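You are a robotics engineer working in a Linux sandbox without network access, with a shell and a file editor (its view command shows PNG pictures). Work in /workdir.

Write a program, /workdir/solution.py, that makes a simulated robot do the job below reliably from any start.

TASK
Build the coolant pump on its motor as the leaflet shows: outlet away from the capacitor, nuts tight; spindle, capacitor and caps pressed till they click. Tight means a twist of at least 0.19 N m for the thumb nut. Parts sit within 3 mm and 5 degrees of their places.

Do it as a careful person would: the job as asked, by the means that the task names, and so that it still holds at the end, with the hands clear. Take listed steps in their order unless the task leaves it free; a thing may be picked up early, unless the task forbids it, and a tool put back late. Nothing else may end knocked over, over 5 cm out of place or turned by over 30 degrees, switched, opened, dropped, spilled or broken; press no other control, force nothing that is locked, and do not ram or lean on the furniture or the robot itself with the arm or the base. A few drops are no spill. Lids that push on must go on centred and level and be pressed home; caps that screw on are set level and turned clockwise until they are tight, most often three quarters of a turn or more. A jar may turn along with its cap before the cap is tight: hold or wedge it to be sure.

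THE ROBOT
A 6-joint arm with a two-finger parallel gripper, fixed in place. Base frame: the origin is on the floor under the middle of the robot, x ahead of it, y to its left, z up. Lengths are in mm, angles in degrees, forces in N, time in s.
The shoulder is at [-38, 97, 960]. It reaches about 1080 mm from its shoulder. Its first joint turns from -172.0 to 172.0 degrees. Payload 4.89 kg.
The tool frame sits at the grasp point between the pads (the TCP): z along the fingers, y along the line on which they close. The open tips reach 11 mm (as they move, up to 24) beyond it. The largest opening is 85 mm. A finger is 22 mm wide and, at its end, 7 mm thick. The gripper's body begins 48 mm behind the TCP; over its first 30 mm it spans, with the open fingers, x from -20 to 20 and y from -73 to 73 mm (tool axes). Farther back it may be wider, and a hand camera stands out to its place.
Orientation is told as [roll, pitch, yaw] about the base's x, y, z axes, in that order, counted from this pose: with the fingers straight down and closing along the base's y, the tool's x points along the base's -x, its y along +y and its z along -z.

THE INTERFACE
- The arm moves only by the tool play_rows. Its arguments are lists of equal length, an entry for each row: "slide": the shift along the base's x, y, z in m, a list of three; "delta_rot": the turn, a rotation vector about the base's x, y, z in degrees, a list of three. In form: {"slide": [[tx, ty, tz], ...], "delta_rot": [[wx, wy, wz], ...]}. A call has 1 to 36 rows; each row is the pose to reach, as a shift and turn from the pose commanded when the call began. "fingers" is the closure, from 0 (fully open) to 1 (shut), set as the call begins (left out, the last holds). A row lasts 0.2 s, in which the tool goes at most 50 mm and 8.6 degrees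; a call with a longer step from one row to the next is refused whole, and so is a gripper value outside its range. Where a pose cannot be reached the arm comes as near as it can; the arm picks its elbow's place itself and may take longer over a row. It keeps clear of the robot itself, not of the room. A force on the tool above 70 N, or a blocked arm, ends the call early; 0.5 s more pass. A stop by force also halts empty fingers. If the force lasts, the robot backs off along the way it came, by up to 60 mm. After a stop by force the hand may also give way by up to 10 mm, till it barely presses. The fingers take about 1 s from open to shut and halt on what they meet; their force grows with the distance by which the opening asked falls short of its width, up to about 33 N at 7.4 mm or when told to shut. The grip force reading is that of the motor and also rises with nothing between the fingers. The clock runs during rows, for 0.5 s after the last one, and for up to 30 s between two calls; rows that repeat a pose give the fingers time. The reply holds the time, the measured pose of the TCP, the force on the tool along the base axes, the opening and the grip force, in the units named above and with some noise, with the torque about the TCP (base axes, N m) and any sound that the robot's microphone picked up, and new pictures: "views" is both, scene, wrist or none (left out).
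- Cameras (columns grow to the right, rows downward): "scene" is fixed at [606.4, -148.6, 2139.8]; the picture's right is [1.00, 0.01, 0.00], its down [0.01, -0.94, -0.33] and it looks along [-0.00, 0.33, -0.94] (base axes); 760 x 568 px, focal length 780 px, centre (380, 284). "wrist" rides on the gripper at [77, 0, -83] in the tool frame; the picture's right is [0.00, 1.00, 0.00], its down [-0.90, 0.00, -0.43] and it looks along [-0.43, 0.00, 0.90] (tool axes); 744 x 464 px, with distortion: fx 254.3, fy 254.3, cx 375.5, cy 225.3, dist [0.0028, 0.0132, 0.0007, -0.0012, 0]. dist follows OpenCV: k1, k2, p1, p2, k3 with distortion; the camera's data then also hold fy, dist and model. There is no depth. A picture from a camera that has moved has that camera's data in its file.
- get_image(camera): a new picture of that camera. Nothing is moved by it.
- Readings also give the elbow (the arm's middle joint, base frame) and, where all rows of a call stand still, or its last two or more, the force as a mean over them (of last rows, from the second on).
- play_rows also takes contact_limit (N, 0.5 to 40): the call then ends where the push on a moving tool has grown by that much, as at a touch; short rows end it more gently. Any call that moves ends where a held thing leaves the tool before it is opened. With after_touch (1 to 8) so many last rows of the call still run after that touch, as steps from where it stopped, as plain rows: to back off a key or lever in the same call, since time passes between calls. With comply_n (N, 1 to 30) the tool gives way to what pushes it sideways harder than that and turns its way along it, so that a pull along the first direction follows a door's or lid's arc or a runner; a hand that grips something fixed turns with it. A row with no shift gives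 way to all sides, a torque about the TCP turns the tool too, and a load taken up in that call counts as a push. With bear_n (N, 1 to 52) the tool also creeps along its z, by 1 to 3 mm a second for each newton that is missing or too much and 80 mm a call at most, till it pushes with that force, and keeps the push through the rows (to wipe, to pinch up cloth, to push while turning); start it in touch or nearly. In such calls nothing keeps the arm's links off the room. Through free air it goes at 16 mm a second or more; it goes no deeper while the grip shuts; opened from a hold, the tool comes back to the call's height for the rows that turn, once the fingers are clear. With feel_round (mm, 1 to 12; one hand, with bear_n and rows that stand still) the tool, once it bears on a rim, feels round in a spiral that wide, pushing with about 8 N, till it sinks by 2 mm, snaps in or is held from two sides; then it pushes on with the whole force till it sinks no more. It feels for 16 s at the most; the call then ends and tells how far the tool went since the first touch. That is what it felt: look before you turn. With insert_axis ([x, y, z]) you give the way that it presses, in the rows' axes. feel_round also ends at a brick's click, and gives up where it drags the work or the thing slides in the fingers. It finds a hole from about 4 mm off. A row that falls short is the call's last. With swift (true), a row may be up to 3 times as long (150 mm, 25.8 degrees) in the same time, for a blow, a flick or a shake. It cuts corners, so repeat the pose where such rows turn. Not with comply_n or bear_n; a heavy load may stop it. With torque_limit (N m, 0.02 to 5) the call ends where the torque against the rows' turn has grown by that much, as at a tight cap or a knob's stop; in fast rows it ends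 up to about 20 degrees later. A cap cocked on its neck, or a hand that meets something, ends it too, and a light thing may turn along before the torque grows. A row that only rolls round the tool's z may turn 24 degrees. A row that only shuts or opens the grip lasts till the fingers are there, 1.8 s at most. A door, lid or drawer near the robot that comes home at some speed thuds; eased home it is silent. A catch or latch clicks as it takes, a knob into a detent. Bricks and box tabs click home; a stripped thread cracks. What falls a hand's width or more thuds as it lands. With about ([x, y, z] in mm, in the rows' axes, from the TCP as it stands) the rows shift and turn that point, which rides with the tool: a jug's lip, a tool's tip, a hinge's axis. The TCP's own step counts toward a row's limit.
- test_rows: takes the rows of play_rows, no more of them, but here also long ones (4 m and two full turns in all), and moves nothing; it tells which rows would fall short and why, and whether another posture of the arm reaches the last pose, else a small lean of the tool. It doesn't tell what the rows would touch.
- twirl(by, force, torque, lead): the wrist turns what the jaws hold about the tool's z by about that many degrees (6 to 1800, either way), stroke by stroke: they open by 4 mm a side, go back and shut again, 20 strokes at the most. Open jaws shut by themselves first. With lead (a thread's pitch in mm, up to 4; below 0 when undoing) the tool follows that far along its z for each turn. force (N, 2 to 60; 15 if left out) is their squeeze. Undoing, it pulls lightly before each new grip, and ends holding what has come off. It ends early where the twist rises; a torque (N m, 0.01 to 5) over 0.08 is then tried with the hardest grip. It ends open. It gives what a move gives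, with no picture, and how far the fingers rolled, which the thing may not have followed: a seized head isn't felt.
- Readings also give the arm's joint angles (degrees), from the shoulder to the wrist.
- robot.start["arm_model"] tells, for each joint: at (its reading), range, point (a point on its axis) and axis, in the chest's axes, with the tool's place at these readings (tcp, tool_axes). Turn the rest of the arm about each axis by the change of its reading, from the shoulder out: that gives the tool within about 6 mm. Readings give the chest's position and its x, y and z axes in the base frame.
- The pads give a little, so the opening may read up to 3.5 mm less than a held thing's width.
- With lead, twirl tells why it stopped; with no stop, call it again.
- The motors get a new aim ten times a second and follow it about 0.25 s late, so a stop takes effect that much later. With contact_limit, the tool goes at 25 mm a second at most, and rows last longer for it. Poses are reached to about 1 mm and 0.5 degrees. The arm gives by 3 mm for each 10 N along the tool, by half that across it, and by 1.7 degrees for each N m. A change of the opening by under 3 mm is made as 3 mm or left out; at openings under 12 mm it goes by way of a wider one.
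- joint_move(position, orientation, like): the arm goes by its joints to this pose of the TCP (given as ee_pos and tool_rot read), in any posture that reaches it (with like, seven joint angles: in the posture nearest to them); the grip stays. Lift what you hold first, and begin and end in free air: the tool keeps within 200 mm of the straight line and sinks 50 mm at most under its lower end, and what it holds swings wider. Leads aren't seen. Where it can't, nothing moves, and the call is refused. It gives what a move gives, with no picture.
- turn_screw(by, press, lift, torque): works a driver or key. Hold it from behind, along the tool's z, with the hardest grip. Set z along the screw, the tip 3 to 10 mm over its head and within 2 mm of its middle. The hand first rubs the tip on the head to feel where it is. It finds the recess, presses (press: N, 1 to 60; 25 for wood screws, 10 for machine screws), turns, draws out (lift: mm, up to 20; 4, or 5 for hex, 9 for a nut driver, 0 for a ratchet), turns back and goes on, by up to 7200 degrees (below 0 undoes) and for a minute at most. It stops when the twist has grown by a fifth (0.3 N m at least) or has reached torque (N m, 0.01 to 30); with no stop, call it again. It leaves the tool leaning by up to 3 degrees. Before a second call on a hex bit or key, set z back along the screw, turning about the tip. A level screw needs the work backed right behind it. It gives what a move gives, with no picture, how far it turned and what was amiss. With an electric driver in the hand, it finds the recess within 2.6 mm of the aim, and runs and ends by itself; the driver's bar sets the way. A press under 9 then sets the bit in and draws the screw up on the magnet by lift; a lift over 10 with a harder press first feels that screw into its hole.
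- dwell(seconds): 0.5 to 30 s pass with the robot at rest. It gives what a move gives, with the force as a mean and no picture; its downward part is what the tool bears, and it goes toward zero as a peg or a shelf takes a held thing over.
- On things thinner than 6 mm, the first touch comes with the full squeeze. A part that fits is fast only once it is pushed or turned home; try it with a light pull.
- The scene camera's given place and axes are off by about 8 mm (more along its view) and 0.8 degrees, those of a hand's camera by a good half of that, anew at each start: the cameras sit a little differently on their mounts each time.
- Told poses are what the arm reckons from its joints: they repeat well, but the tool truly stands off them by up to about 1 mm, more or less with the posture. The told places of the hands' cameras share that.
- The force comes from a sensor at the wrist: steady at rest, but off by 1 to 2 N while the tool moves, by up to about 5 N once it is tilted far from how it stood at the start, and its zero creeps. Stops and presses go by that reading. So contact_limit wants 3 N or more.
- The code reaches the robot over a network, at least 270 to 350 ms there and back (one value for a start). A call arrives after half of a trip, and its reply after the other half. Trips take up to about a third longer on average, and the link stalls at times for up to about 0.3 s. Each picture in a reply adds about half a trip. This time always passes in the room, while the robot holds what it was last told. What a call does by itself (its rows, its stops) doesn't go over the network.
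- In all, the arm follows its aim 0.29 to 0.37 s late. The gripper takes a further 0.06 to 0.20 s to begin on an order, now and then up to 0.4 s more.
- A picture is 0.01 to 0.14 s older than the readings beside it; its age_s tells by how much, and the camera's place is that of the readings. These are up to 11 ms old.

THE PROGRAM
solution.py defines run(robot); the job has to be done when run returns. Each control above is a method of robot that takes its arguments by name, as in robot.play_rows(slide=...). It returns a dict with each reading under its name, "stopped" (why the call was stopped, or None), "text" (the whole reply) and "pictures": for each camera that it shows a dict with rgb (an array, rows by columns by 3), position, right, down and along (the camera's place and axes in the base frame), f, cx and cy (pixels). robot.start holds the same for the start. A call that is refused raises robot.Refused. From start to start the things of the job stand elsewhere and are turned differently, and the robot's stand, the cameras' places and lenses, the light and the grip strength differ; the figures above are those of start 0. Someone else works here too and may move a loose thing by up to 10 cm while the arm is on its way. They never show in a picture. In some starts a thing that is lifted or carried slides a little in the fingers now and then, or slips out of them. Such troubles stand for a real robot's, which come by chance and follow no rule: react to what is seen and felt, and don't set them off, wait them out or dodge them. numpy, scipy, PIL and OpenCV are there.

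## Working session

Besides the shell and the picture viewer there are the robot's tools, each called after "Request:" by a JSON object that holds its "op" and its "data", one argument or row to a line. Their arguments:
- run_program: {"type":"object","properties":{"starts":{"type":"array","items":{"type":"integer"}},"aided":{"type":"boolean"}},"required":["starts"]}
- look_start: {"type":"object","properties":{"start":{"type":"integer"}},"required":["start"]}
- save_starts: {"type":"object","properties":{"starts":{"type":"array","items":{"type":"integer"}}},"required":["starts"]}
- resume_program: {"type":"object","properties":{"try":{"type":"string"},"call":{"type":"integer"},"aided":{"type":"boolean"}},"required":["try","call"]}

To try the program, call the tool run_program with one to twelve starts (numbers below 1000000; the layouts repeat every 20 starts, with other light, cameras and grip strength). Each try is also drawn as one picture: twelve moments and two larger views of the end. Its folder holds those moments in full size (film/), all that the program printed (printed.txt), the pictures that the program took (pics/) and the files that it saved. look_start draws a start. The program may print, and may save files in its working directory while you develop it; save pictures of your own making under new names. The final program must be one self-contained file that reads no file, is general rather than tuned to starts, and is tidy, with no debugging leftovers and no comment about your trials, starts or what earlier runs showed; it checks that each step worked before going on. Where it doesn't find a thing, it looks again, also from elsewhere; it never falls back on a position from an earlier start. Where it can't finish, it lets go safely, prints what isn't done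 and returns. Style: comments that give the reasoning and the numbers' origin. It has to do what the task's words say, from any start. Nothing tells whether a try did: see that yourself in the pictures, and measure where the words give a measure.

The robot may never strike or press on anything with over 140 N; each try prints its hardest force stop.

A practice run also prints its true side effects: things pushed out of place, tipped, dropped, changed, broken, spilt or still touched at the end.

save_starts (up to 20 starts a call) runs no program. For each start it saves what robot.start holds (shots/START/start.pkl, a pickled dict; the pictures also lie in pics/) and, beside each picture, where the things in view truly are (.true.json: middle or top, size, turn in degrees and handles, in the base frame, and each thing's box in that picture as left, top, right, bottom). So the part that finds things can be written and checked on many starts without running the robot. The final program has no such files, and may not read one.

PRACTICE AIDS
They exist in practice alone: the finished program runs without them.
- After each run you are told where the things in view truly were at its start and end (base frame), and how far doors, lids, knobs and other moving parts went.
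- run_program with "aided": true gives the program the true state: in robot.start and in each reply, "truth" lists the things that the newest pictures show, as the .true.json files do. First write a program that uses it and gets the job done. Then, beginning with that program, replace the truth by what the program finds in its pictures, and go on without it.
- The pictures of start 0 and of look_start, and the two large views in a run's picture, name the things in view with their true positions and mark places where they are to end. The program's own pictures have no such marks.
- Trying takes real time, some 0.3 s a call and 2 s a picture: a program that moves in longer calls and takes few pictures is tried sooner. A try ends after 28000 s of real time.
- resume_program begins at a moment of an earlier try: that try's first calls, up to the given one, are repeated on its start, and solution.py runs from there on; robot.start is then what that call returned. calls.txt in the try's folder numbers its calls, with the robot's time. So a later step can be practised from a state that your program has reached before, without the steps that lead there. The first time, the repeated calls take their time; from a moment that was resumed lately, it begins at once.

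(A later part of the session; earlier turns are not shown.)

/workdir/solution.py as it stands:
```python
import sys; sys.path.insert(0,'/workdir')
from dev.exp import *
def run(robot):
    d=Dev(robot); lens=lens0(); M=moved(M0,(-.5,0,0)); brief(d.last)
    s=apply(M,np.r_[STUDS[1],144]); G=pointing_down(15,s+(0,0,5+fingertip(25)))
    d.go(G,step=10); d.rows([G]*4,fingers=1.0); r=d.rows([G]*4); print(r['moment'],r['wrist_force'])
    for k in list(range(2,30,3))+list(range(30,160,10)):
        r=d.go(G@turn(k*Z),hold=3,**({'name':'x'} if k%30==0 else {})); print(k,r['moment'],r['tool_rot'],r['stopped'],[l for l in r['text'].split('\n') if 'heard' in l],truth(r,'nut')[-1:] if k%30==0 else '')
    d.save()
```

View /workdir/v/a.png

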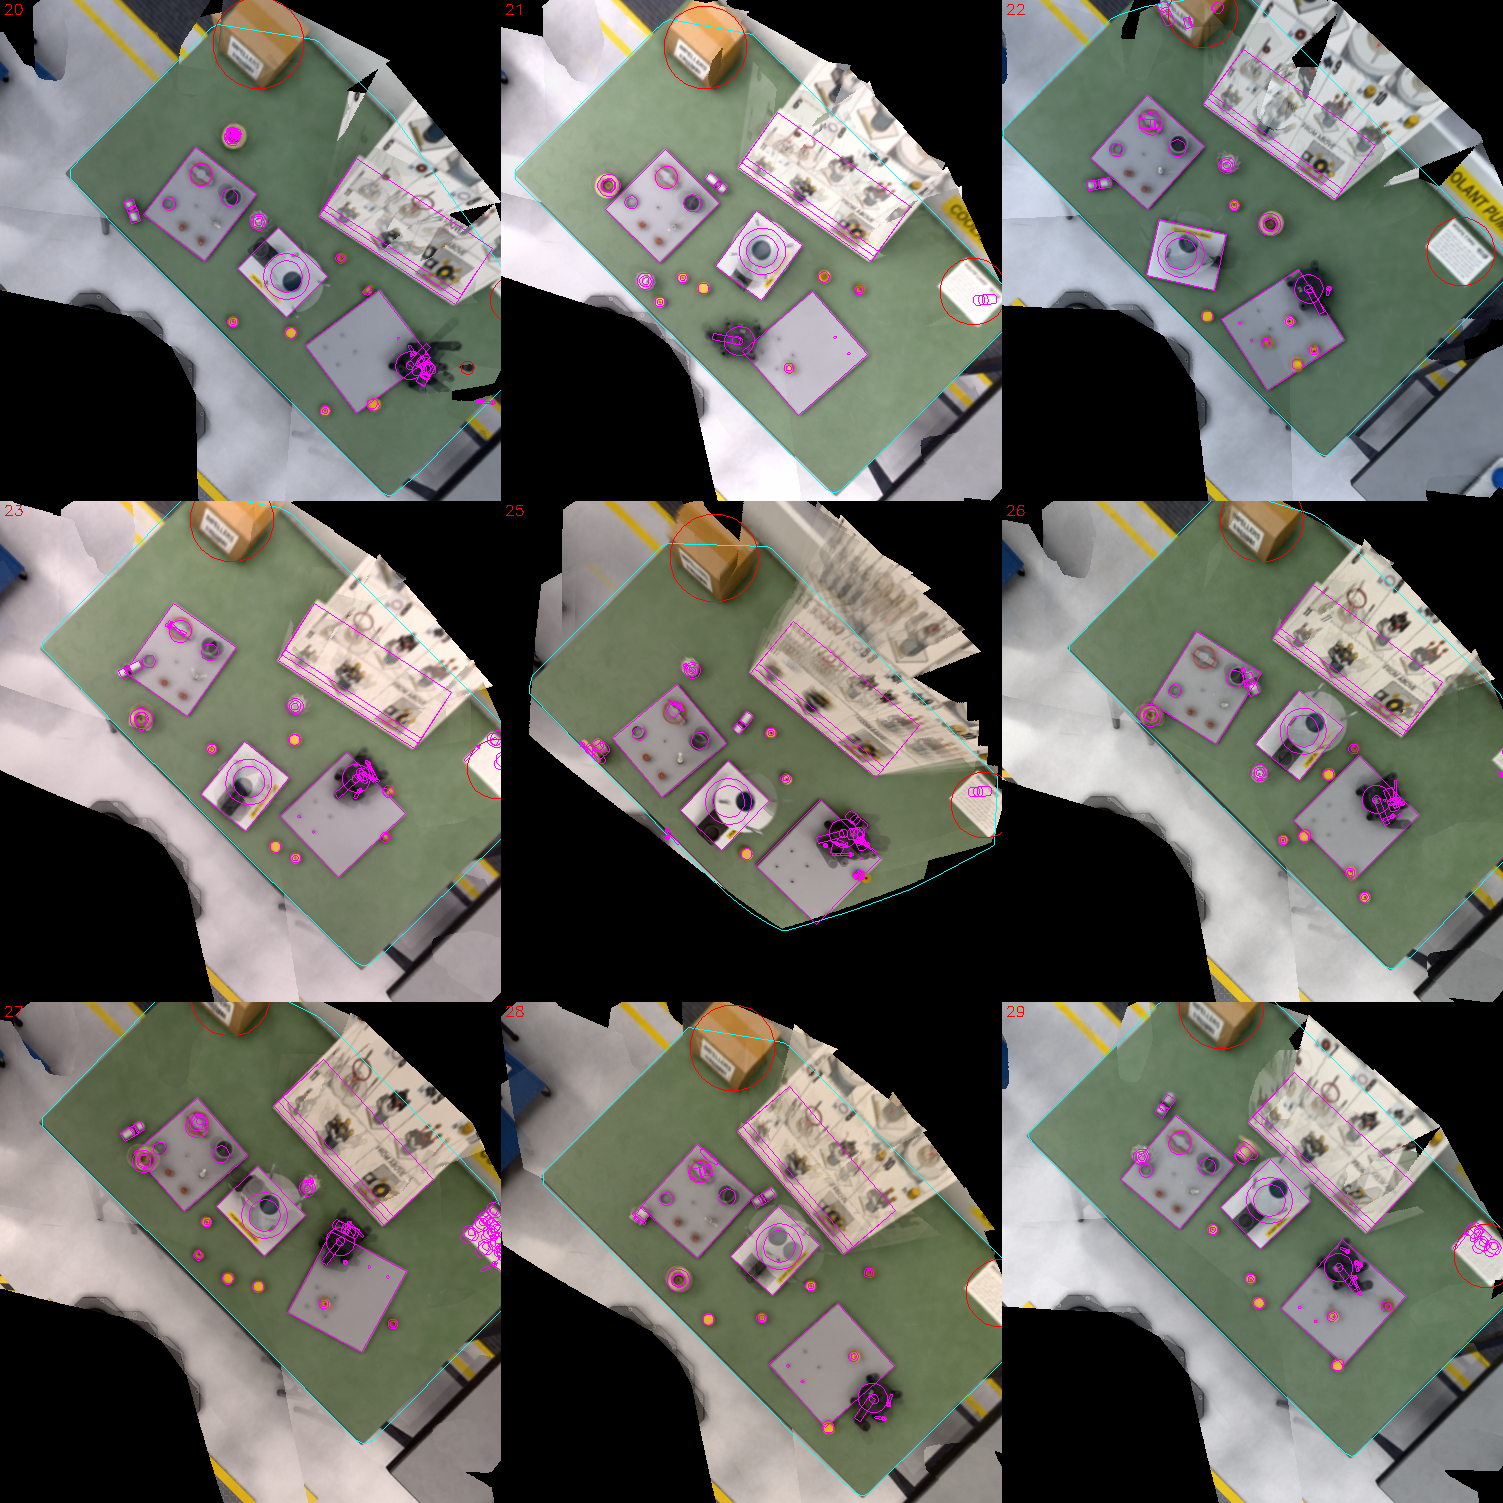

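```bash
cd /workdir; wc -l src/*.py dev/*.py; cat build.py
```

```text
    9 src/a_head.py
  177 src/b_geom.py
  125 src/c_shapes.py
  293 src/d_vision.py
  215 src/e_bench.py
   74 src/f_arm.py
   48 dev/ba.py
   53 dev/exp.py
   40 dev/survey_test.py
   48 dev/tools.py
 1082 total
import glob,sys
s=''.join(open(f).read() for f in sorted(glob.glob('/workdir/src/*.py')))
open('/workdir/core.py','w').write(s)
if len(sys.argv)>1:
    extra='' if sys.argv[1]=='final' else open(sys.argv[1]).read()
    open('/workdir/solution.py','w').write((s+extra).rstrip()+'\n')
```

```bash
cd /workdir; cat src/a_head.py src/b_geom.py src/c_shapes.py
```

```text
import functools
import itertools

import cv2
import numpy as np
from scipy import ndimage
from scipy.spatial.transform import Rotation


# ---------------------------------------------------------------------------
# Poses (4 x 4 matrices, mm) and solids
# ---------------------------------------------------------------------------

X, Y, Z = np.eye(3)


def unit(v):
    v = np.asarray(v, float)
    return v / np.maximum(np.linalg.norm(v, axis=-1, keepdims=True), 1e-12)


def norm(v):
    return float(np.linalg.norm(v))


def pose(rotation, place):
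    T = np.eye(4)
    T[:3, :3], T[:3, 3] = rotation, place
    return T


def shift(x=0.0, y=0.0, z=0.0):
    return pose(np.eye(3), (x, y, z))


def turn(vector):
    """Turn about the origin by a rotation vector in degrees."""
    return pose(cv2.Rodrigues(np.radians(np.array(vector, float)))[0], 0)


def inverse(T):
    return pose(T[:3, :3].T, -T[:3, :3].T @ T[:3, 3])


def apply(T, points):
    return np.asarray(points, float) @ T[:3, :3].T + T[:3, 3]


def turn_between(A, B):
    """Rotation vector (degrees, outer frame) that turns pose A into pose B."""
    return Rotation.from_matrix(B[:3, :3] @ A[:3, :3].T).as_rotvec(degrees=True)


def angle(a, b):
    return float(np.degrees(np.arccos(np.clip(unit(a) @ unit(b), -1, 1))))


def heading(v):
    return float(np.degrees(np.arctan2(v[1], v[0])))


def level(degrees):
    """The level unit vector of that heading."""
    return np.array([np.cos(np.radians(degrees)), np.sin(np.radians(degrees)), 0.0])


def wrap(degrees):
    return (degrees + 180.0) % 360.0 - 180.0


def lean(T):
    """Angle between a part's axis and the vertical."""
    return angle(T[:3, 2], Z)


def along(axis, place):
    """A pose at that place whose z is the given axis."""
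    z = unit(axis)
    x = unit(np.cross(Y if abs(z[1]) < 0.9 else X, z))
    return pose(np.c_[x, np.cross(z, x), z], place)


def moved(T, vector):
    return shift(*vector) @ T


def blend(A, B, k):
    """The pose at fraction k of the straight way from A to B."""
    return pose(turn(k * turn_between(A, B))[:3, :3] @ A[:3, :3], A[:3, 3] + k * (B[:3, 3] - A[:3, 3]))


class Ring:
    """A cylinder along z, hollow if it has a bore. drawn says which of its edges show in a picture:
    T and B the outer rim at top and bottom, t and b the bore's, S the sides."""

    def __init__(self, radius, z0, z1, bore=0.0, at=(0.0, 0.0), drawn="TBSt"):
        self.radius, self.z0, self.z1, self.bore, self.drawn = radius, z0, z1, bore, drawn
        self.at = np.array(at, float)

    def distance(self, P):
        r = np.hypot(P[:, 0] - self.at[0], P[:, 1] - self.at[1])
        dr = np.maximum(r - self.radius, self.bore - r) if self.bore else r - self.radius
        dz = np.maximum(self.z0 - P[:, 2], P[:, 2] - self.z1)
        return np.hypot(np.maximum(dr, 0), np.maximum(dz, 0)) + np.minimum(np.maximum(dr, dz), 0)

    def hides(self, P, eye, skin=0.15):
        """Which lines from the points to the eye pass through it? The skin spares its own edges."""
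        d, o = eye - P, P[:, :2] - self.at
        dz = np.where(np.abs(d[:, 2]) < 1e-9, 1e-9, d[:, 2])
        ta, tb = (self.z0 + skin - P[:, 2]) / dz, (self.z1 - skin - P[:, 2]) / dz
        t0, t1 = np.maximum(np.minimum(ta, tb), 0), np.minimum(np.maximum(ta, tb), 1)
        a, b, c = (d[:, :2] ** 2).sum(1) + 1e-9, (o * d[:, :2]).sum(1), (o ** 2).sum(1)
        nearest, first, last = (a * t * t + 2 * b * t + c for t in (np.clip(-b / a, t0, t1), t0, t1))
        inside = np.maximum(first, last) < (self.bore + skin) ** 2
        return (t0 < t1) & (nearest < (self.radius - skin) ** 2) & ~inside

    def circle(self, radius, z, count):
        a = (np.arange(count) + 0.5) * 2 * np.pi / count
        c, s = np.cos(a), np.sin(a)
        return np.c_[self.at[0] + radius * c, self.at[1] + radius * s, np.full(count, z)], np.c_[-s, c, 0 * a]

    def edges(self, eye, pitch):
        """Points on its edges as seen from the eye, with their tangents."""
        rims = {"T": (self.radius, self.z1), "B": (self.radius, self.z0),
                "t": (self.bore, self.z1), "b": (self.bore, self.z0)}
        out = [self.circle(r, z, max(12, int(2 * np.pi * r / pitch)))
               for key, (r, z) in rims.items() if key in self.drawn and r]
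        e = eye[:2] - self.at
        if "S" in self.drawn and norm(e) > self.radius * 1.2:
            count = max(1, int((self.z1 - self.z0) / pitch))
            z = self.z0 + (np.arange(count) + 0.5) / count * (self.z1 - self.z0)
            for side in (-1, 1):
                a = np.arctan2(e[1], e[0]) + side * np.arccos(self.radius / norm(e))
                xy = self.at + self.radius * np.array([np.cos(a), np.sin(a)])
                out.append((np.c_[np.tile(xy, (count, 1)), z], np.tile(Z, (count, 1))))
        return out

    def corners(self):
        return np.vstack([self.circle(self.radius, z, 20)[0] for z in (self.z0, self.z1)])


class Box:
    """A box along the axes. If drawn, the four edges of its top show in a picture."""

    def __init__(self, low, high, drawn=False):
        self.low, self.high, self.drawn = np.minimum(low, high) * 1.0, np.maximum(low, high) * 1.0, drawn

    def distance(self, P):
        d = np.maximum(self.low - P, P - self.high)
        return np.linalg.norm(np.maximum(d, 0), axis=1) + np.minimum(d.max(1), 0)

    def hides(self, P, eye, skin=0.15):
        d = eye - P
        d = np.where(np.abs(d) < 1e-9, 1e-9, d)
        ta, tb = (self.low + skin - P) / d, (self.high - skin - P) / d
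        return np.maximum(np.minimum(ta, tb).max(1), 0) < np.minimum(np.maximum(ta, tb).min(1), 1)

    def edges(self, eye, pitch):
        top = self.corners()[[1, 3, 7, 5]]
        out = []
        for a, b in zip(top, np.roll(top, 1, 0)) if self.drawn else ():
            count = max(1, int(norm(b - a) / pitch / 2))
            out.append((a + np.outer((np.arange(count) + 0.5) / count, b - a), np.tile(unit(b - a), (count, 1))))
        return out

    def corners(self):
        return np.array(list(itertools.product(*zip(self.low, self.high))))

    def skin(self, pitch):
        """Points all over its faces."""
        axes = [np.linspace(a, b, int(np.ceil((b - a) / pitch)) + 1) for a, b in zip(self.low, self.high)]
        P = np.stack(np.meshgrid(*axes), -1).reshape(-1, 3)
        return P[self.distance(P) > -1e-6]


def distance_to(solids, T, P):
    """Distance of each point from the solids, which stand at pose T."""
    local = apply(inverse(T), P)
    return np.min([s.distance(local) for s in solids], 0)


def hidden_by(solids, T, P, eye):
    local, eye = apply(inverse(T), P), apply(inverse(T), eye)
    return np.any([s.hides(local, eye) for s in solids], 0)


# ---------------------------------------------------------------------------
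# The shapes of things, measured from close pictures (mm; origin at the middle of the foot, z up)
# ---------------------------------------------------------------------------

BENCH = 740.0        # nominal height of the bench; the motor's pictures refine it
BOARD = 10.0         # thickness of the two parts boards
FLANGE = 104.0       # the motor's flange, over the bench
STUD_TOP = 153.0
STUDS = [(35.36 * a, 35.36 * b) for a, b in ((1, 1), (-1, -1), (1, -1), (-1, 1))]   # crosswise, on a 100 mm circle
SOCKET_X = -86.0     # the capacitor's socket, from the motor's axis; the outlet is to point the other way
SOCKET_TOP = 93.0
OUTLET_X = 70.0      # the casing's outlet, from its axis
LUG_TOP = 40.0
PORT_TOP = 74.0


MAT, GREY, DARK, YELLOW, RED = range(5)      # classes of colour


class Shape:
    """A kind of thing. For a part, grip is the width by which it is taken, tips the height on it to which
    the fingertips go when they take it from above, and waist the height at which it is taken lying."""

    def __init__(self, name, solids, colour=None, grip=0.0, tips=0.0, waist=0.0, is_round=True):
        self.name, self.solids, self.colour = name, solids, colour
        self.grip, self.tips, self.waist, self.is_round = grip, tips, waist, is_round
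        self.hull = np.vstack([s.corners() for s in solids])
        self.height = self.hull[:, 2].max()
        self.middle = np.array([0, 0, self.height / 2])
        self.radius = np.linalg.norm(self.hull - self.middle, axis=1).max()
        self.pitch = float(np.clip(self.radius / 14, 1.0, 6.0))      # spacing of the points along its edges


CAN = Shape("magnet can", [Ring(17.7, 0, 30, 16, drawn="BS"), Ring(16, 0, 2, drawn=""), Ring(29, 30, 36, 15.9),
                           Ring(25.2, 36, 39.8, 22.1, drawn="Tt"), Ring(9.2, 2, 7.5, 4.8, drawn="Tt")],
            YELLOW, grip=58, tips=29.0, waist=33)
SPINDLE = Shape("spindle", [Ring(3, 0, 6, drawn=""), Ring(5.5, 6, 9, drawn="T"), Ring(3, 9, 56.5, drawn="TS")],
                GREY, grip=6, tips=42.0, waist=46)
WASHER = Shape("thrust washer", [Ring(9, 0, 3, 3.8)], RED, grip=18, tips=-0.5, waist=1.5)
IMPELLER = Shape("impeller", [Ring(14.5, 0, 27, 3, drawn="BSb"), Ring(21.1, 27, 29, 3, drawn="B"),
                              Ring(8.6, 29, 36.3, 3, drawn="Tt")], GREY, grip=42, tips=26.5, waist=29)
SEAL = Shape("seal", [Ring(29, 1.2, 2.3, 25.4, drawn="Tt")], RED, grip=58, tips=-3.0, waist=1.75)
CASING = Shape("casing", [Ring(37, 0, 38), Ring(10.3, 38, 73, drawn="TS"), Box((0, -8, 12), (OUTLET_X, 8, 28)),
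                          Ring(10.3, 12.5, 73, at=(OUTLET_X, 0))] + [Ring(9.4, 0, LUG_TOP, 3.35, at) for at in STUDS],
               DARK, grip=20.6, tips=46.0, waist=58, is_round=False)
NUT = Shape("thumb nut", [Ring(12.5, 5.3, 15, 2.85), Ring(6.7, 0, 5.3, 2.85, drawn="BSb")],
            YELLOW, grip=25, tips=6.0, waist=10)
CAP = Shape("port cap", [Ring(14, 0, 13.5, 11, drawn="BSb"), Ring(14, 13.5, 15.7, drawn="TS")],
            YELLOW, grip=28, tips=3.0, waist=8)
# The black band lies nearer to the capacitor's top, as the leaflet draws it.
CAPACITOR = Shape("capacitor", [Ring(12.4, 0.5, 29, drawn="BS"), Ring(12.4, 29, 40.4, drawn="TBS"),
                                Ring(12.4, 40.4, 57.3, drawn="TS")], GREY, grip=25, tips=36.0, waist=36)

MOTOR = Shape("motor", [Ring(60, 94, FLANGE, 20.2, drawn="TBt"), Ring(41, 8, 93.5, 18.8, drawn="t"),
                        Box((-105, -74.7, 0), (75, 74.7, 8), True), Box((-110, -22, 40), (-40, 22, 76.2), True),
                        Ring(17.5, 76.2, SOCKET_TOP, 13.9, (SOCKET_X, 0), "Tt")]
              + [Ring(2.8, FLANGE, STUD_TOP, at=at, drawn="S") for at in STUDS], is_round=False)

# The board with the small parts: two cups, the seal's bridge, a pin and three posts.
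WASHER_POSTS, SPINDLE_POST, SEAL_BRIDGE = [(60, -75), (0, -75)], (60, -15), (-45, 60)
KIT_BOARD = Shape("parts board", [Box((-100, -110, 0), (100, 110, BOARD), True), Ring(22, BOARD, 42, 18.5, (50, 60)),
                                  Ring(16.5, BOARD, 20, 13.3, (-65, -50)), Ring(2.5, BOARD, 20, at=(-5, -10), drawn=""),
                                  Box((-82, 52, BOARD), (-8, 68, 20), True), Ring(11.5, 20, 24, at=SEAL_BRIDGE, drawn="T")]
                  + [Ring(6.5, BOARD, 19.5, at=at, drawn="") for at in WASHER_POSTS + [SPINDLE_POST]], is_round=False)
BARE_BOARD = Shape("second board", [Box((-110, -120, 0), (110, 120, BOARD), True)]
                   + [Ring(3, BOARD, 17, at=at, drawn="") for at in ((-75, -85), (-20, -85), (-75, -30), (-20, -30))],
                   is_round=False)
# The leaflet is an A3 sheet that leans back by 28 degrees; steps of 30 mm stand for the slope.
LEAFLET = Shape("leaflet", [Box((-212, z * np.tan(np.radians(28)), z), (212, 175, z + 30)) for z in range(0, 270, 30)]
                + [Box((-212, -0.5, -1), (212, 0.5, 0.5), True)],
                is_round=False)


PALM = Box((-20, -73, -110), (20, 73, -48))


def fingertip(width):
    """How far the tips reach beyond the TCP: the fingers swing on 57.5 mm links, from 11 mm when open to 24."""
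    return 11.0 + np.sqrt(57.5 ** 2 - (width / 2 - 5.5) ** 2) - 44.0


def fingers(width):
    """Pad, back and knuckle of both fingers, in the tool frame."""
    tip, w = fingertip(width), width / 2
    return [box for s in (-1, 1) for box in (Box((-11, s * w, tip - 38), (11, s * (w + 7.5), tip)),
                                             Box((-8, s * w, tip - 38), (8, s * (w + 14), tip - 7)),
                                             Box((-19, s * w, tip - 64), (19, s * (w + 34), tip - 37)))]


@functools.lru_cache(maxsize=None)
def hand_points(width):
    """Points over the hand, and the room to leave round each: none at the pads, more on the rougher outline."""
    side = 64 + width / 8
    body = [Box((-20, -side, -110), (20, side, -48)),
            Box((62, -16, -135), (99, 16, -76)),          # the camera with its bracket
            Box((-57, -19, -125), (-30, 19, -88))]        # the box across from it
    boxes = zip(fingers(width) + body, (3.5, 6, 7) * 2 + (8,) * 3, (0, 1, 3) * 2 + (4,) * 3)
    points = [(box.skin(pitch), room) for box, pitch, room in boxes]
    return np.vstack([p for p, _ in points]), np.concatenate([np.full(len(p), room) for p, room in points])


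class Thing:
    """A shape at a pose. doubt (mm) is how far off that pose may be, and is kept clear round it."""

    def __init__(self, shape, T, doubt=0.0):
        self.shape, self.pose, self.doubt = shape, T, doubt
        self.share = self.evidence = 0.0        # how well it fitted the pictures

    @property
    def middle(self):
        return apply(self.pose, self.shape.middle)

    def distance(self, P):
        return distance_to(self.shape.solids, self.pose, P) - self.doubt

    def hides(self, P, eye):
        return hidden_by(self.shape.solids, self.pose, P, eye)

    def may_hide(self, centre, radius, eye):
        """A quick test by bounding balls: can it be in the way to anything in that ball?"""
        way = eye - centre
        nearest = centre + way * np.clip((self.middle - centre) @ way / (way @ way), 0, 1)
        return norm(nearest - self.middle) < self.shape.radius + radius
```

```bash
cd /workdir; cat src/d_vision.py
```

```text
# ---------------------------------------------------------------------------
# Pictures and the fitting of shapes to them
# ---------------------------------------------------------------------------

# The wrist camera's nominal pose in the tool frame (x right, y down, z along its view).
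NOMINAL_MOUNT = shift(77, 0, -83) @ turn(-25.5 * Y) @ turn(90 * Z)
MAT_COLOUR = np.array([83.5, 100.0, 75.5])      # the bench's mat, when the boards look neutral grey
PLAIN_EDGE = 0.12                               # change of brightness per pixel at which an edge counts half


class Lens:
    """The wrist camera. Its mount is some 5 mm off the told one, so all views share one that is refined."""

    def __init__(self, picture):
        self.matrix = np.array([[picture["f"], 0, picture["cx"] - 0.5],
                                [0, picture.get("fy", picture["f"]), picture["cy"] - 0.5], [0, 0, 1]])
        self.size = picture["rgb"].shape[1::-1]
        self.straight = cv2.initUndistortRectifyMap(self.matrix, np.array(picture.get("dist", np.zeros(5)), float),
                                                    None, self.matrix, self.size, cv2.CV_32FC1)
        self.frame = grown(cv2.remap(np.ones(self.size[::-1], np.uint8), *self.straight, cv2.INTER_NEAREST), -4)
        self.mount = NOMINAL_MOUNT.copy()
        self.gains = np.ones(3, np.float32)

    def balance(self, views):
        """Take the colour cast out by the green mat, which is the commonest greenish colour."""
        rgb = np.vstack([view.image[::4, ::4].reshape(-1, 3) for view in views]) + 2
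        green = np.log(rgb[:, 1] ** 2 / (rgb[:, 0] * rgb[:, 2]))
        counts, bins = np.histogram(green, np.arange(0.18, 1.0, 0.02))
        commonest = bins[np.argmax(ndimage.gaussian_filter1d(counts * 1.0, 2))] + 0.01
        self.gains = (MAT_COLOUR / np.median(rgb[np.abs(green - commonest) < 0.06], 0)).astype(np.float32)


def sample(image, pixels):
    """The image's values at an (n, m, 2) array of pixels."""
    pixels = np.asarray(pixels, np.float32)
    return cv2.remap(image, pixels[..., 0], pixels[..., 1], cv2.INTER_LINEAR, borderMode=cv2.BORDER_REPLICATE)


def grown(mask, pixels):
    """The mask widened by so many pixels, or narrowed if that is below 0."""
    disc = cv2.getStructuringElement(cv2.MORPH_ELLIPSE, (2 * abs(pixels) + 1,) * 2)
    return (cv2.dilate if pixels > 0 else cv2.erode)(mask.astype(np.uint8), disc, borderValue=0) > 0


def oriented_edges(image):
    """For eight directions, how near each pixel is to a plain edge across that direction (0 to 1)."""
    gx, gy = (cv2.Sobel(image, -1, *order, scale=1 / 8) for order in ((1, 0), (0, 1)))
    xx, xy, yy = (cv2.transform(product, np.ones((1, 3))) for product in (gx * gx, gx * gy, gy * gy))
    square = xx + yy + 1e-6
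    contrast = square / (cv2.transform(image, np.ones((1, 3)) / 3) + 25) ** 2
    strength = contrast / (contrast + PLAIN_EDGE ** 2)
    maps = []
    for a in np.arange(8) * np.pi / 8:
        c, s = float(np.cos(a)), float(np.sin(a))
        across = xx * c * c + 2 * xy * c * s + yy * s * s
        before, after = (cv2.warpAffine(across, np.array([[1, 0, k * c], [0, 1, k * s]]), across.shape[::-1])
                         for k in (-1, 1))
        ridge = strength * np.square(np.square(across / square)) * (across >= np.maximum(before, after))
        maps.append(cv2.GaussianBlur(cv2.dilate(ridge, np.ones((3, 3))), (0, 0), 0.9))
    return np.minimum(np.array(maps) * 1.1, 1)


def direction_bins(normals):
    return np.rint(np.arctan2(normals[:, 1], normals[:, 0]) / np.pi * 8).astype(int) % 8


class View:
    """One wrist picture, freed of its distortion, with the pose of the tool that took it."""

    def __init__(self, reply, lens):
        picture = reply["pictures"]["wrist"]
        self.lens, self.hand = lens, fingers(float(reply["gripper_width"])) + [PALM]
        # The picture's axes are told more finely than tool_rot is.
        axes = Rotation.from_matrix(np.c_[picture["right"], picture["down"], picture["along"]]).as_matrix()
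        self.tool = pose(axes @ NOMINAL_MOUNT[:3, :3].T, reply["ee_pos"])
        smooth = cv2.GaussianBlur(picture["rgb"].astype(np.float32), (0, 0), 0.7)
        self.image = cv2.remap(smooth, *lens.straight, cv2.INTER_CUBIC, borderMode=cv2.BORDER_REPLICATE).clip(0, 255)

    @property
    def camera(self):
        return self.tool @ self.lens.mount

    @property
    def eye(self):
        return self.camera[:3, 3]

    def project(self, P):
        P = apply(inverse(self.camera), P) @ self.lens.matrix.T
        return P[..., :2] / np.maximum(P[..., 2:], 1.0)

    def shows(self, P):
        """Which points lie in the picture and not behind the hand?"""
        u, v = self.project(P).clip(0, np.array(self.lens.size) - 1).astype(int).T
        return self.lens.frame[v, u] & ~hidden_by(self.hand, self.tool, P, self.eye)

    def outline(self, solids, T):
        """The pixels that the solids cover."""
        mask = np.zeros(self.lens.frame.shape, np.uint8)
        for solid in solids:
            P = apply(T, solid.corners())
            if apply(inverse(self.camera), P)[:, 2].max() > 0:
                cv2.fillConvexPoly(mask, cv2.convexHull(self.project(P).clip(-3e4, 3e4).round().astype(np.int32)), 1)
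        return mask > 0

    def free(self, others=()):
        """The pixels in which neither the hand nor one of the other things is seen."""
        mask = self.lens.frame & ~grown(self.outline(self.hand, self.tool), 12)
        for other in others:
            mask &= ~grown(self.outline(other.shape.solids, other.pose), 3)
        return mask

    def edge_maps(self):
        return (oriented_edges(self.image) * 255).astype(np.uint8)

    def colours(self):
        """The class of each pixel. As logarithms, red over green and green over blue are -0.16 and 0.25 on the mat,
        0 and 0 on grey, 0.2 and 0.4 or more on brass and yellow, 0.5 or more and 0.15 on the red parts. The 12
        that is added keeps the grain of black things from counting as colour."""
        rgb = cv2.GaussianBlur(self.image, (0, 0), 0.8) * self.lens.gains
        r, g, b = np.moveaxis(np.log(rgb + 12), 2, 0)
        classes = np.where(rgb[..., 1] < 50, DARK, GREY).astype(np.uint8)
        classes[(r - g < -0.07) & (g - b > 0.11) & (rgb[..., 1] > 28)] = MAT
        classes[(r - b > 0.27) & (r - g > 0.03) & (rgb[..., 0] > 35)] = YELLOW
        classes[(r - g > 0.27) & (r - g > 1.3 * (g - b)) & (rgb[..., 0] > 40)] = RED
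        return classes


class Plan:
    """A square of the bench seen from above, in cells; its rows run along y."""

    def __init__(self, centre, half, cell):
        self.cell, self.count = cell, 2 * int(np.ceil(half / cell)) + 1
        self.corner = np.array(centre[:2], float) - cell * (self.count // 2)
        self.xy = self.corner + cell * np.moveaxis(np.mgrid[:self.count, :self.count][::-1], 0, 2)

    def lay(self, view, image, z):
        """A picture of that view, laid on the level plane at that height."""
        plane = np.array([[self.cell, 0, self.corner[0]], [0, self.cell, self.corner[1]], [0, 0, z], [0, 0, 1]])
        homography = view.lens.matrix @ inverse(view.camera)[:3] @ plane
        return cv2.warpPerspective(image.astype(np.float32), homography, (self.count,) * 2,
                                   flags=cv2.INTER_LINEAR | cv2.WARP_INVERSE_MAP)

    def weight(self, view, mask, z):
        """How much the view tells of each cell: nothing off the mask or lower than 30 degrees over the plane."""
        steep = (view.eye[2] - z) / np.hypot(np.linalg.norm(self.xy - view.eye[:2], axis=2), view.eye[2] - z)
        ahead = (self.xy - view.eye[:2]) @ view.camera[:2, 2] + (z - view.eye[2]) * view.camera[2, 2] > 0
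        return ((self.lay(view, mask, z) > 0.99) * ahead * (steep > 0.5) * steep ** 3).astype(np.float32)


def visible_edges(solids, T, view, pitch, others=()):
    """Points on the edges of the solids that the view shows (their own frame), and the normals in the picture."""
    eye = apply(inverse(T), view.eye)
    pieces = [piece for s in solids for piece in s.edges(eye, pitch)]
    P, tangent = np.vstack([p for p, _ in pieces]), np.vstack([t for _, t in pieces])
    world = apply(T, P)
    keep = view.shows(world) & ~hidden_by(solids, T, world, view.eye)
    for other in others:
        if other.may_hide(T[:3, 3], np.linalg.norm(P, axis=1).max(), view.eye):
            keep &= ~other.hides(world, view.eye)
    P, tangent = P[keep], tangent[keep]
    way = unit(view.project(apply(T, P + 0.1 * tangent)) - view.project(apply(T, P)))
    return P, way[:, ::-1] * (1, -1)


def find_edges(view, pixels, normals, reach):
    """Along each normal, the offset of the likeliest edge within reach (pixels) and its strength (0 to 1)."""
    steps = np.arange(-np.ceil(reach * 2) - 2, np.ceil(reach * 2) + 3) * 0.5
    line = pixels[:, None] + steps[None, :, None] * normals[:, None]
    aside = (normals[:, ::-1] * (1, -1))[:, None]
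    colour = sum(sample(view.image, line + k * aside) for k in (-1, 0, 1)) / 3
    slope = np.linalg.norm(colour[:, 2:] - colour[:, :-2], axis=2)
    # Contrast counts against brightness, so that edges on black parts count too; it saturates at a plain edge.
    contrast = slope[:, 1:-1] / (colour[:, 2:-2].mean(2) + 25)
    peak = (slope[:, 1:-1] >= slope[:, :-2]) & (slope[:, 1:-1] > slope[:, 2:])
    strength = peak * contrast ** 2 / (contrast ** 2 + PLAIN_EDGE ** 2)
    best = np.argmax(strength * np.exp(-0.5 * (steps[2:-2] / (0.7 * reach)) ** 2), axis=1)
    rows = np.arange(len(best))
    before, at, after = (slope[rows, best + k] for k in (0, 1, 2))
    fine = np.clip(0.5 * (before - after) / np.minimum(before - 2 * at + after, -1e-6), -0.5, 0.5)
    return steps[best + 2] + 0.5 * fine, strength[rows, best]


def match(shape, T, views, others=()):
    """How well the shape's edges lie on edges of the pictures: the share that does, and the evidence (mm of edge
    found, less 0.4 of all that should show), which also tells a richer true pose from a plainer false one."""
    found = []
    for view in views:
        P, normals = visible_edges(shape.solids, T, view, shape.pitch, others)
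        if len(P):
            offset, strength = find_edges(view, view.project(apply(T, P)), normals, 1.5)
            found.append(strength * np.exp(-0.5 * (offset / 0.8) ** 2))
    if sum(map(len, found)) < 8:
        return 0.0, -np.inf
    found = np.concatenate(found)
    return float(found.mean()), float((found - 0.4).sum() * shape.pitch)


def refine(shape, T, views, spread, reaches=(4, 3, 2, 1.5, 1.5), frame=np.eye(3), others=(), calibrate=False):
    """Draw the shape's edges onto those of the pictures. spread tells how far the pose may be off: three shifts (mm)
    and three turns (degrees) along the axes of frame. With calibrate, the camera's mount is fitted as well."""
    spread = np.r_[np.maximum(spread, 1e-3), (5, 5, 5, 1, 1, 1) if calibrate else ()]
    total = np.zeros(len(spread))
    for reach in reaches:
        middle = apply(T, shape.middle)
        rows, offsets, strengths = [np.zeros((0, len(spread)))], [[]], [[]]
        for view in views:
            P, normals = visible_edges(shape.solids, T, view, shape.pitch, others)
            if not len(P):
                continue
            world = apply(T, P)
            pixels = view.project(world)
            offset, strength = find_edges(view, pixels, normals, reach)
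            # Pixels along the normal for each mm that a point moves.
            gain = np.stack([((view.project(world + 0.01 * a) - pixels) * normals).sum(1) * 100 for a in (X, Y, Z)], 1)
            row = [gain @ frame, np.radians(np.cross(world - middle, gain)) @ frame]
            if calibrate:
                axes = view.camera[:3, :3]
                row += [-gain @ axes, -np.radians(np.cross(world - view.eye, gain)) @ axes]
            rows.append(np.hstack(row))
            offsets.append(offset)
            strengths.append(strength)
        J, offset, strength = np.vstack(rows), np.concatenate(offsets), np.concatenate(strengths)
        step = np.zeros(len(spread))
        for _ in range(3):
            weight = strength / (1 + ((offset - J @ step) / (0.35 * reach)) ** 2)
            step = np.linalg.solve(J.T @ (J * weight[:, None]) + np.diag(spread ** -2),
                                   J.T @ (weight * offset) - total * spread ** -2)
        total += step
        T = shift(*(middle + frame @ step[:3])) @ turn(frame @ step[3:6]) @ shift(*-middle) @ T
        if calibrate:
            views[0].lens.mount = views[0].lens.mount @ shift(*step[6:9]) @ turn(step[9:])
    return T


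def search(shape, poses, shifts, views, others=()):
    """For each pose, the shift at which its edges fit best. Gives (evidence, pose) pairs, the best first."""
    results = []
    for T in poses:
        middle, score = apply(T, shape.middle), np.zeros(len(shifts))
        for view in views:
            P, normals = visible_edges(shape.solids, T, view, 2 * shape.pitch, others)
            maps = view.edge_maps
            # Small shifts move the whole outline alike.
            slid = (view.project(middle + shifts) - view.project(middle))[:, None] + view.project(apply(T, P))
            u, v = (np.clip(np.rint(slid[..., k]).astype(int), 0, maps.shape[2 - k] - 1) for k in (0, 1))
            score += maps[direction_bins(normals), v, u].sum(1) / 255 - 0.3 * len(P)
        results.append((score.max(), moved(T, shifts[score.argmax()])))
    return sorted(results, key=lambda r: -r[0])


def sweep(shape, views, masks, centre, half, yaws):
    """Look for a large thing that stands on the bench anywhere in a square. Its level rims are sought among the
    edges of the pictures, laid on the planes of those rims. Gives (evidence, pose) for each yaw, the best first."""
    cell = 4.0
    pieces = [piece for solid in shape.solids for piece in solid.edges(1e5 * Z, 4.0)]
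    P, tangent = np.vstack([p for p, _ in pieces]), np.vstack([t for _, t in pieces])
    keep = (tangent[:, 2] == 0) & ~hidden_by(shape.solids, np.eye(4), P, 1e5 * Z)
    P, tangent = P[keep], tangent[keep]
    border = int(np.linalg.norm(P[:, :2], axis=1).max() / cell) + 2
    plan = Plan(centre, half + border * cell, cell)
    planes = {}
    for z in [z for z in set(P[:, 2]) if np.mean(P[:, 2] == z) > 0.08]:
        edges, weights = 0, 0.05
        for view, mask in zip(views, masks):
            weight = plan.weight(view, mask, BENCH + z)
            if weight.any():
                smooth = cv2.GaussianBlur(view.image, (0, 0), 400 / (view.eye[2] - BENCH - z))
                edges = edges + (oriented_edges(plan.lay(view, smooth, BENCH + z)) - 0.3) * weight
                weights = weights + weight
        planes[z] = edges / weights + np.zeros((8, plan.count, plan.count), np.float32)
    results, inner = [], plan.count - 2 * border
    for yaw in yaws:
        R, score = turn(yaw * Z), np.zeros((inner, inner), np.float32)
        cells = np.rint(apply(R, P)[:, :2] / cell).astype(int) + border
        for (i, j), z, k in zip(cells, P[:, 2], direction_bins(np.cross(apply(R, tangent), Z))):
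            if z in planes:
                score += planes[z][k, j:j + inner, i:i + inner]
        j, i = np.unravel_index(score.argmax(), score.shape)
        results.append((score[j, i], shift(*plan.xy[j + border, i + border], BENCH) @ R))
    return sorted(results, key=lambda r: -r[0])


def grid(*ranges):
    """All combinations of the given x, y and z values."""
    return np.array(list(itertools.product(*ranges)), float)


def span(half, step):
    return np.arange(-np.ceil(half / step), np.ceil(half / step) + 1) * step
```

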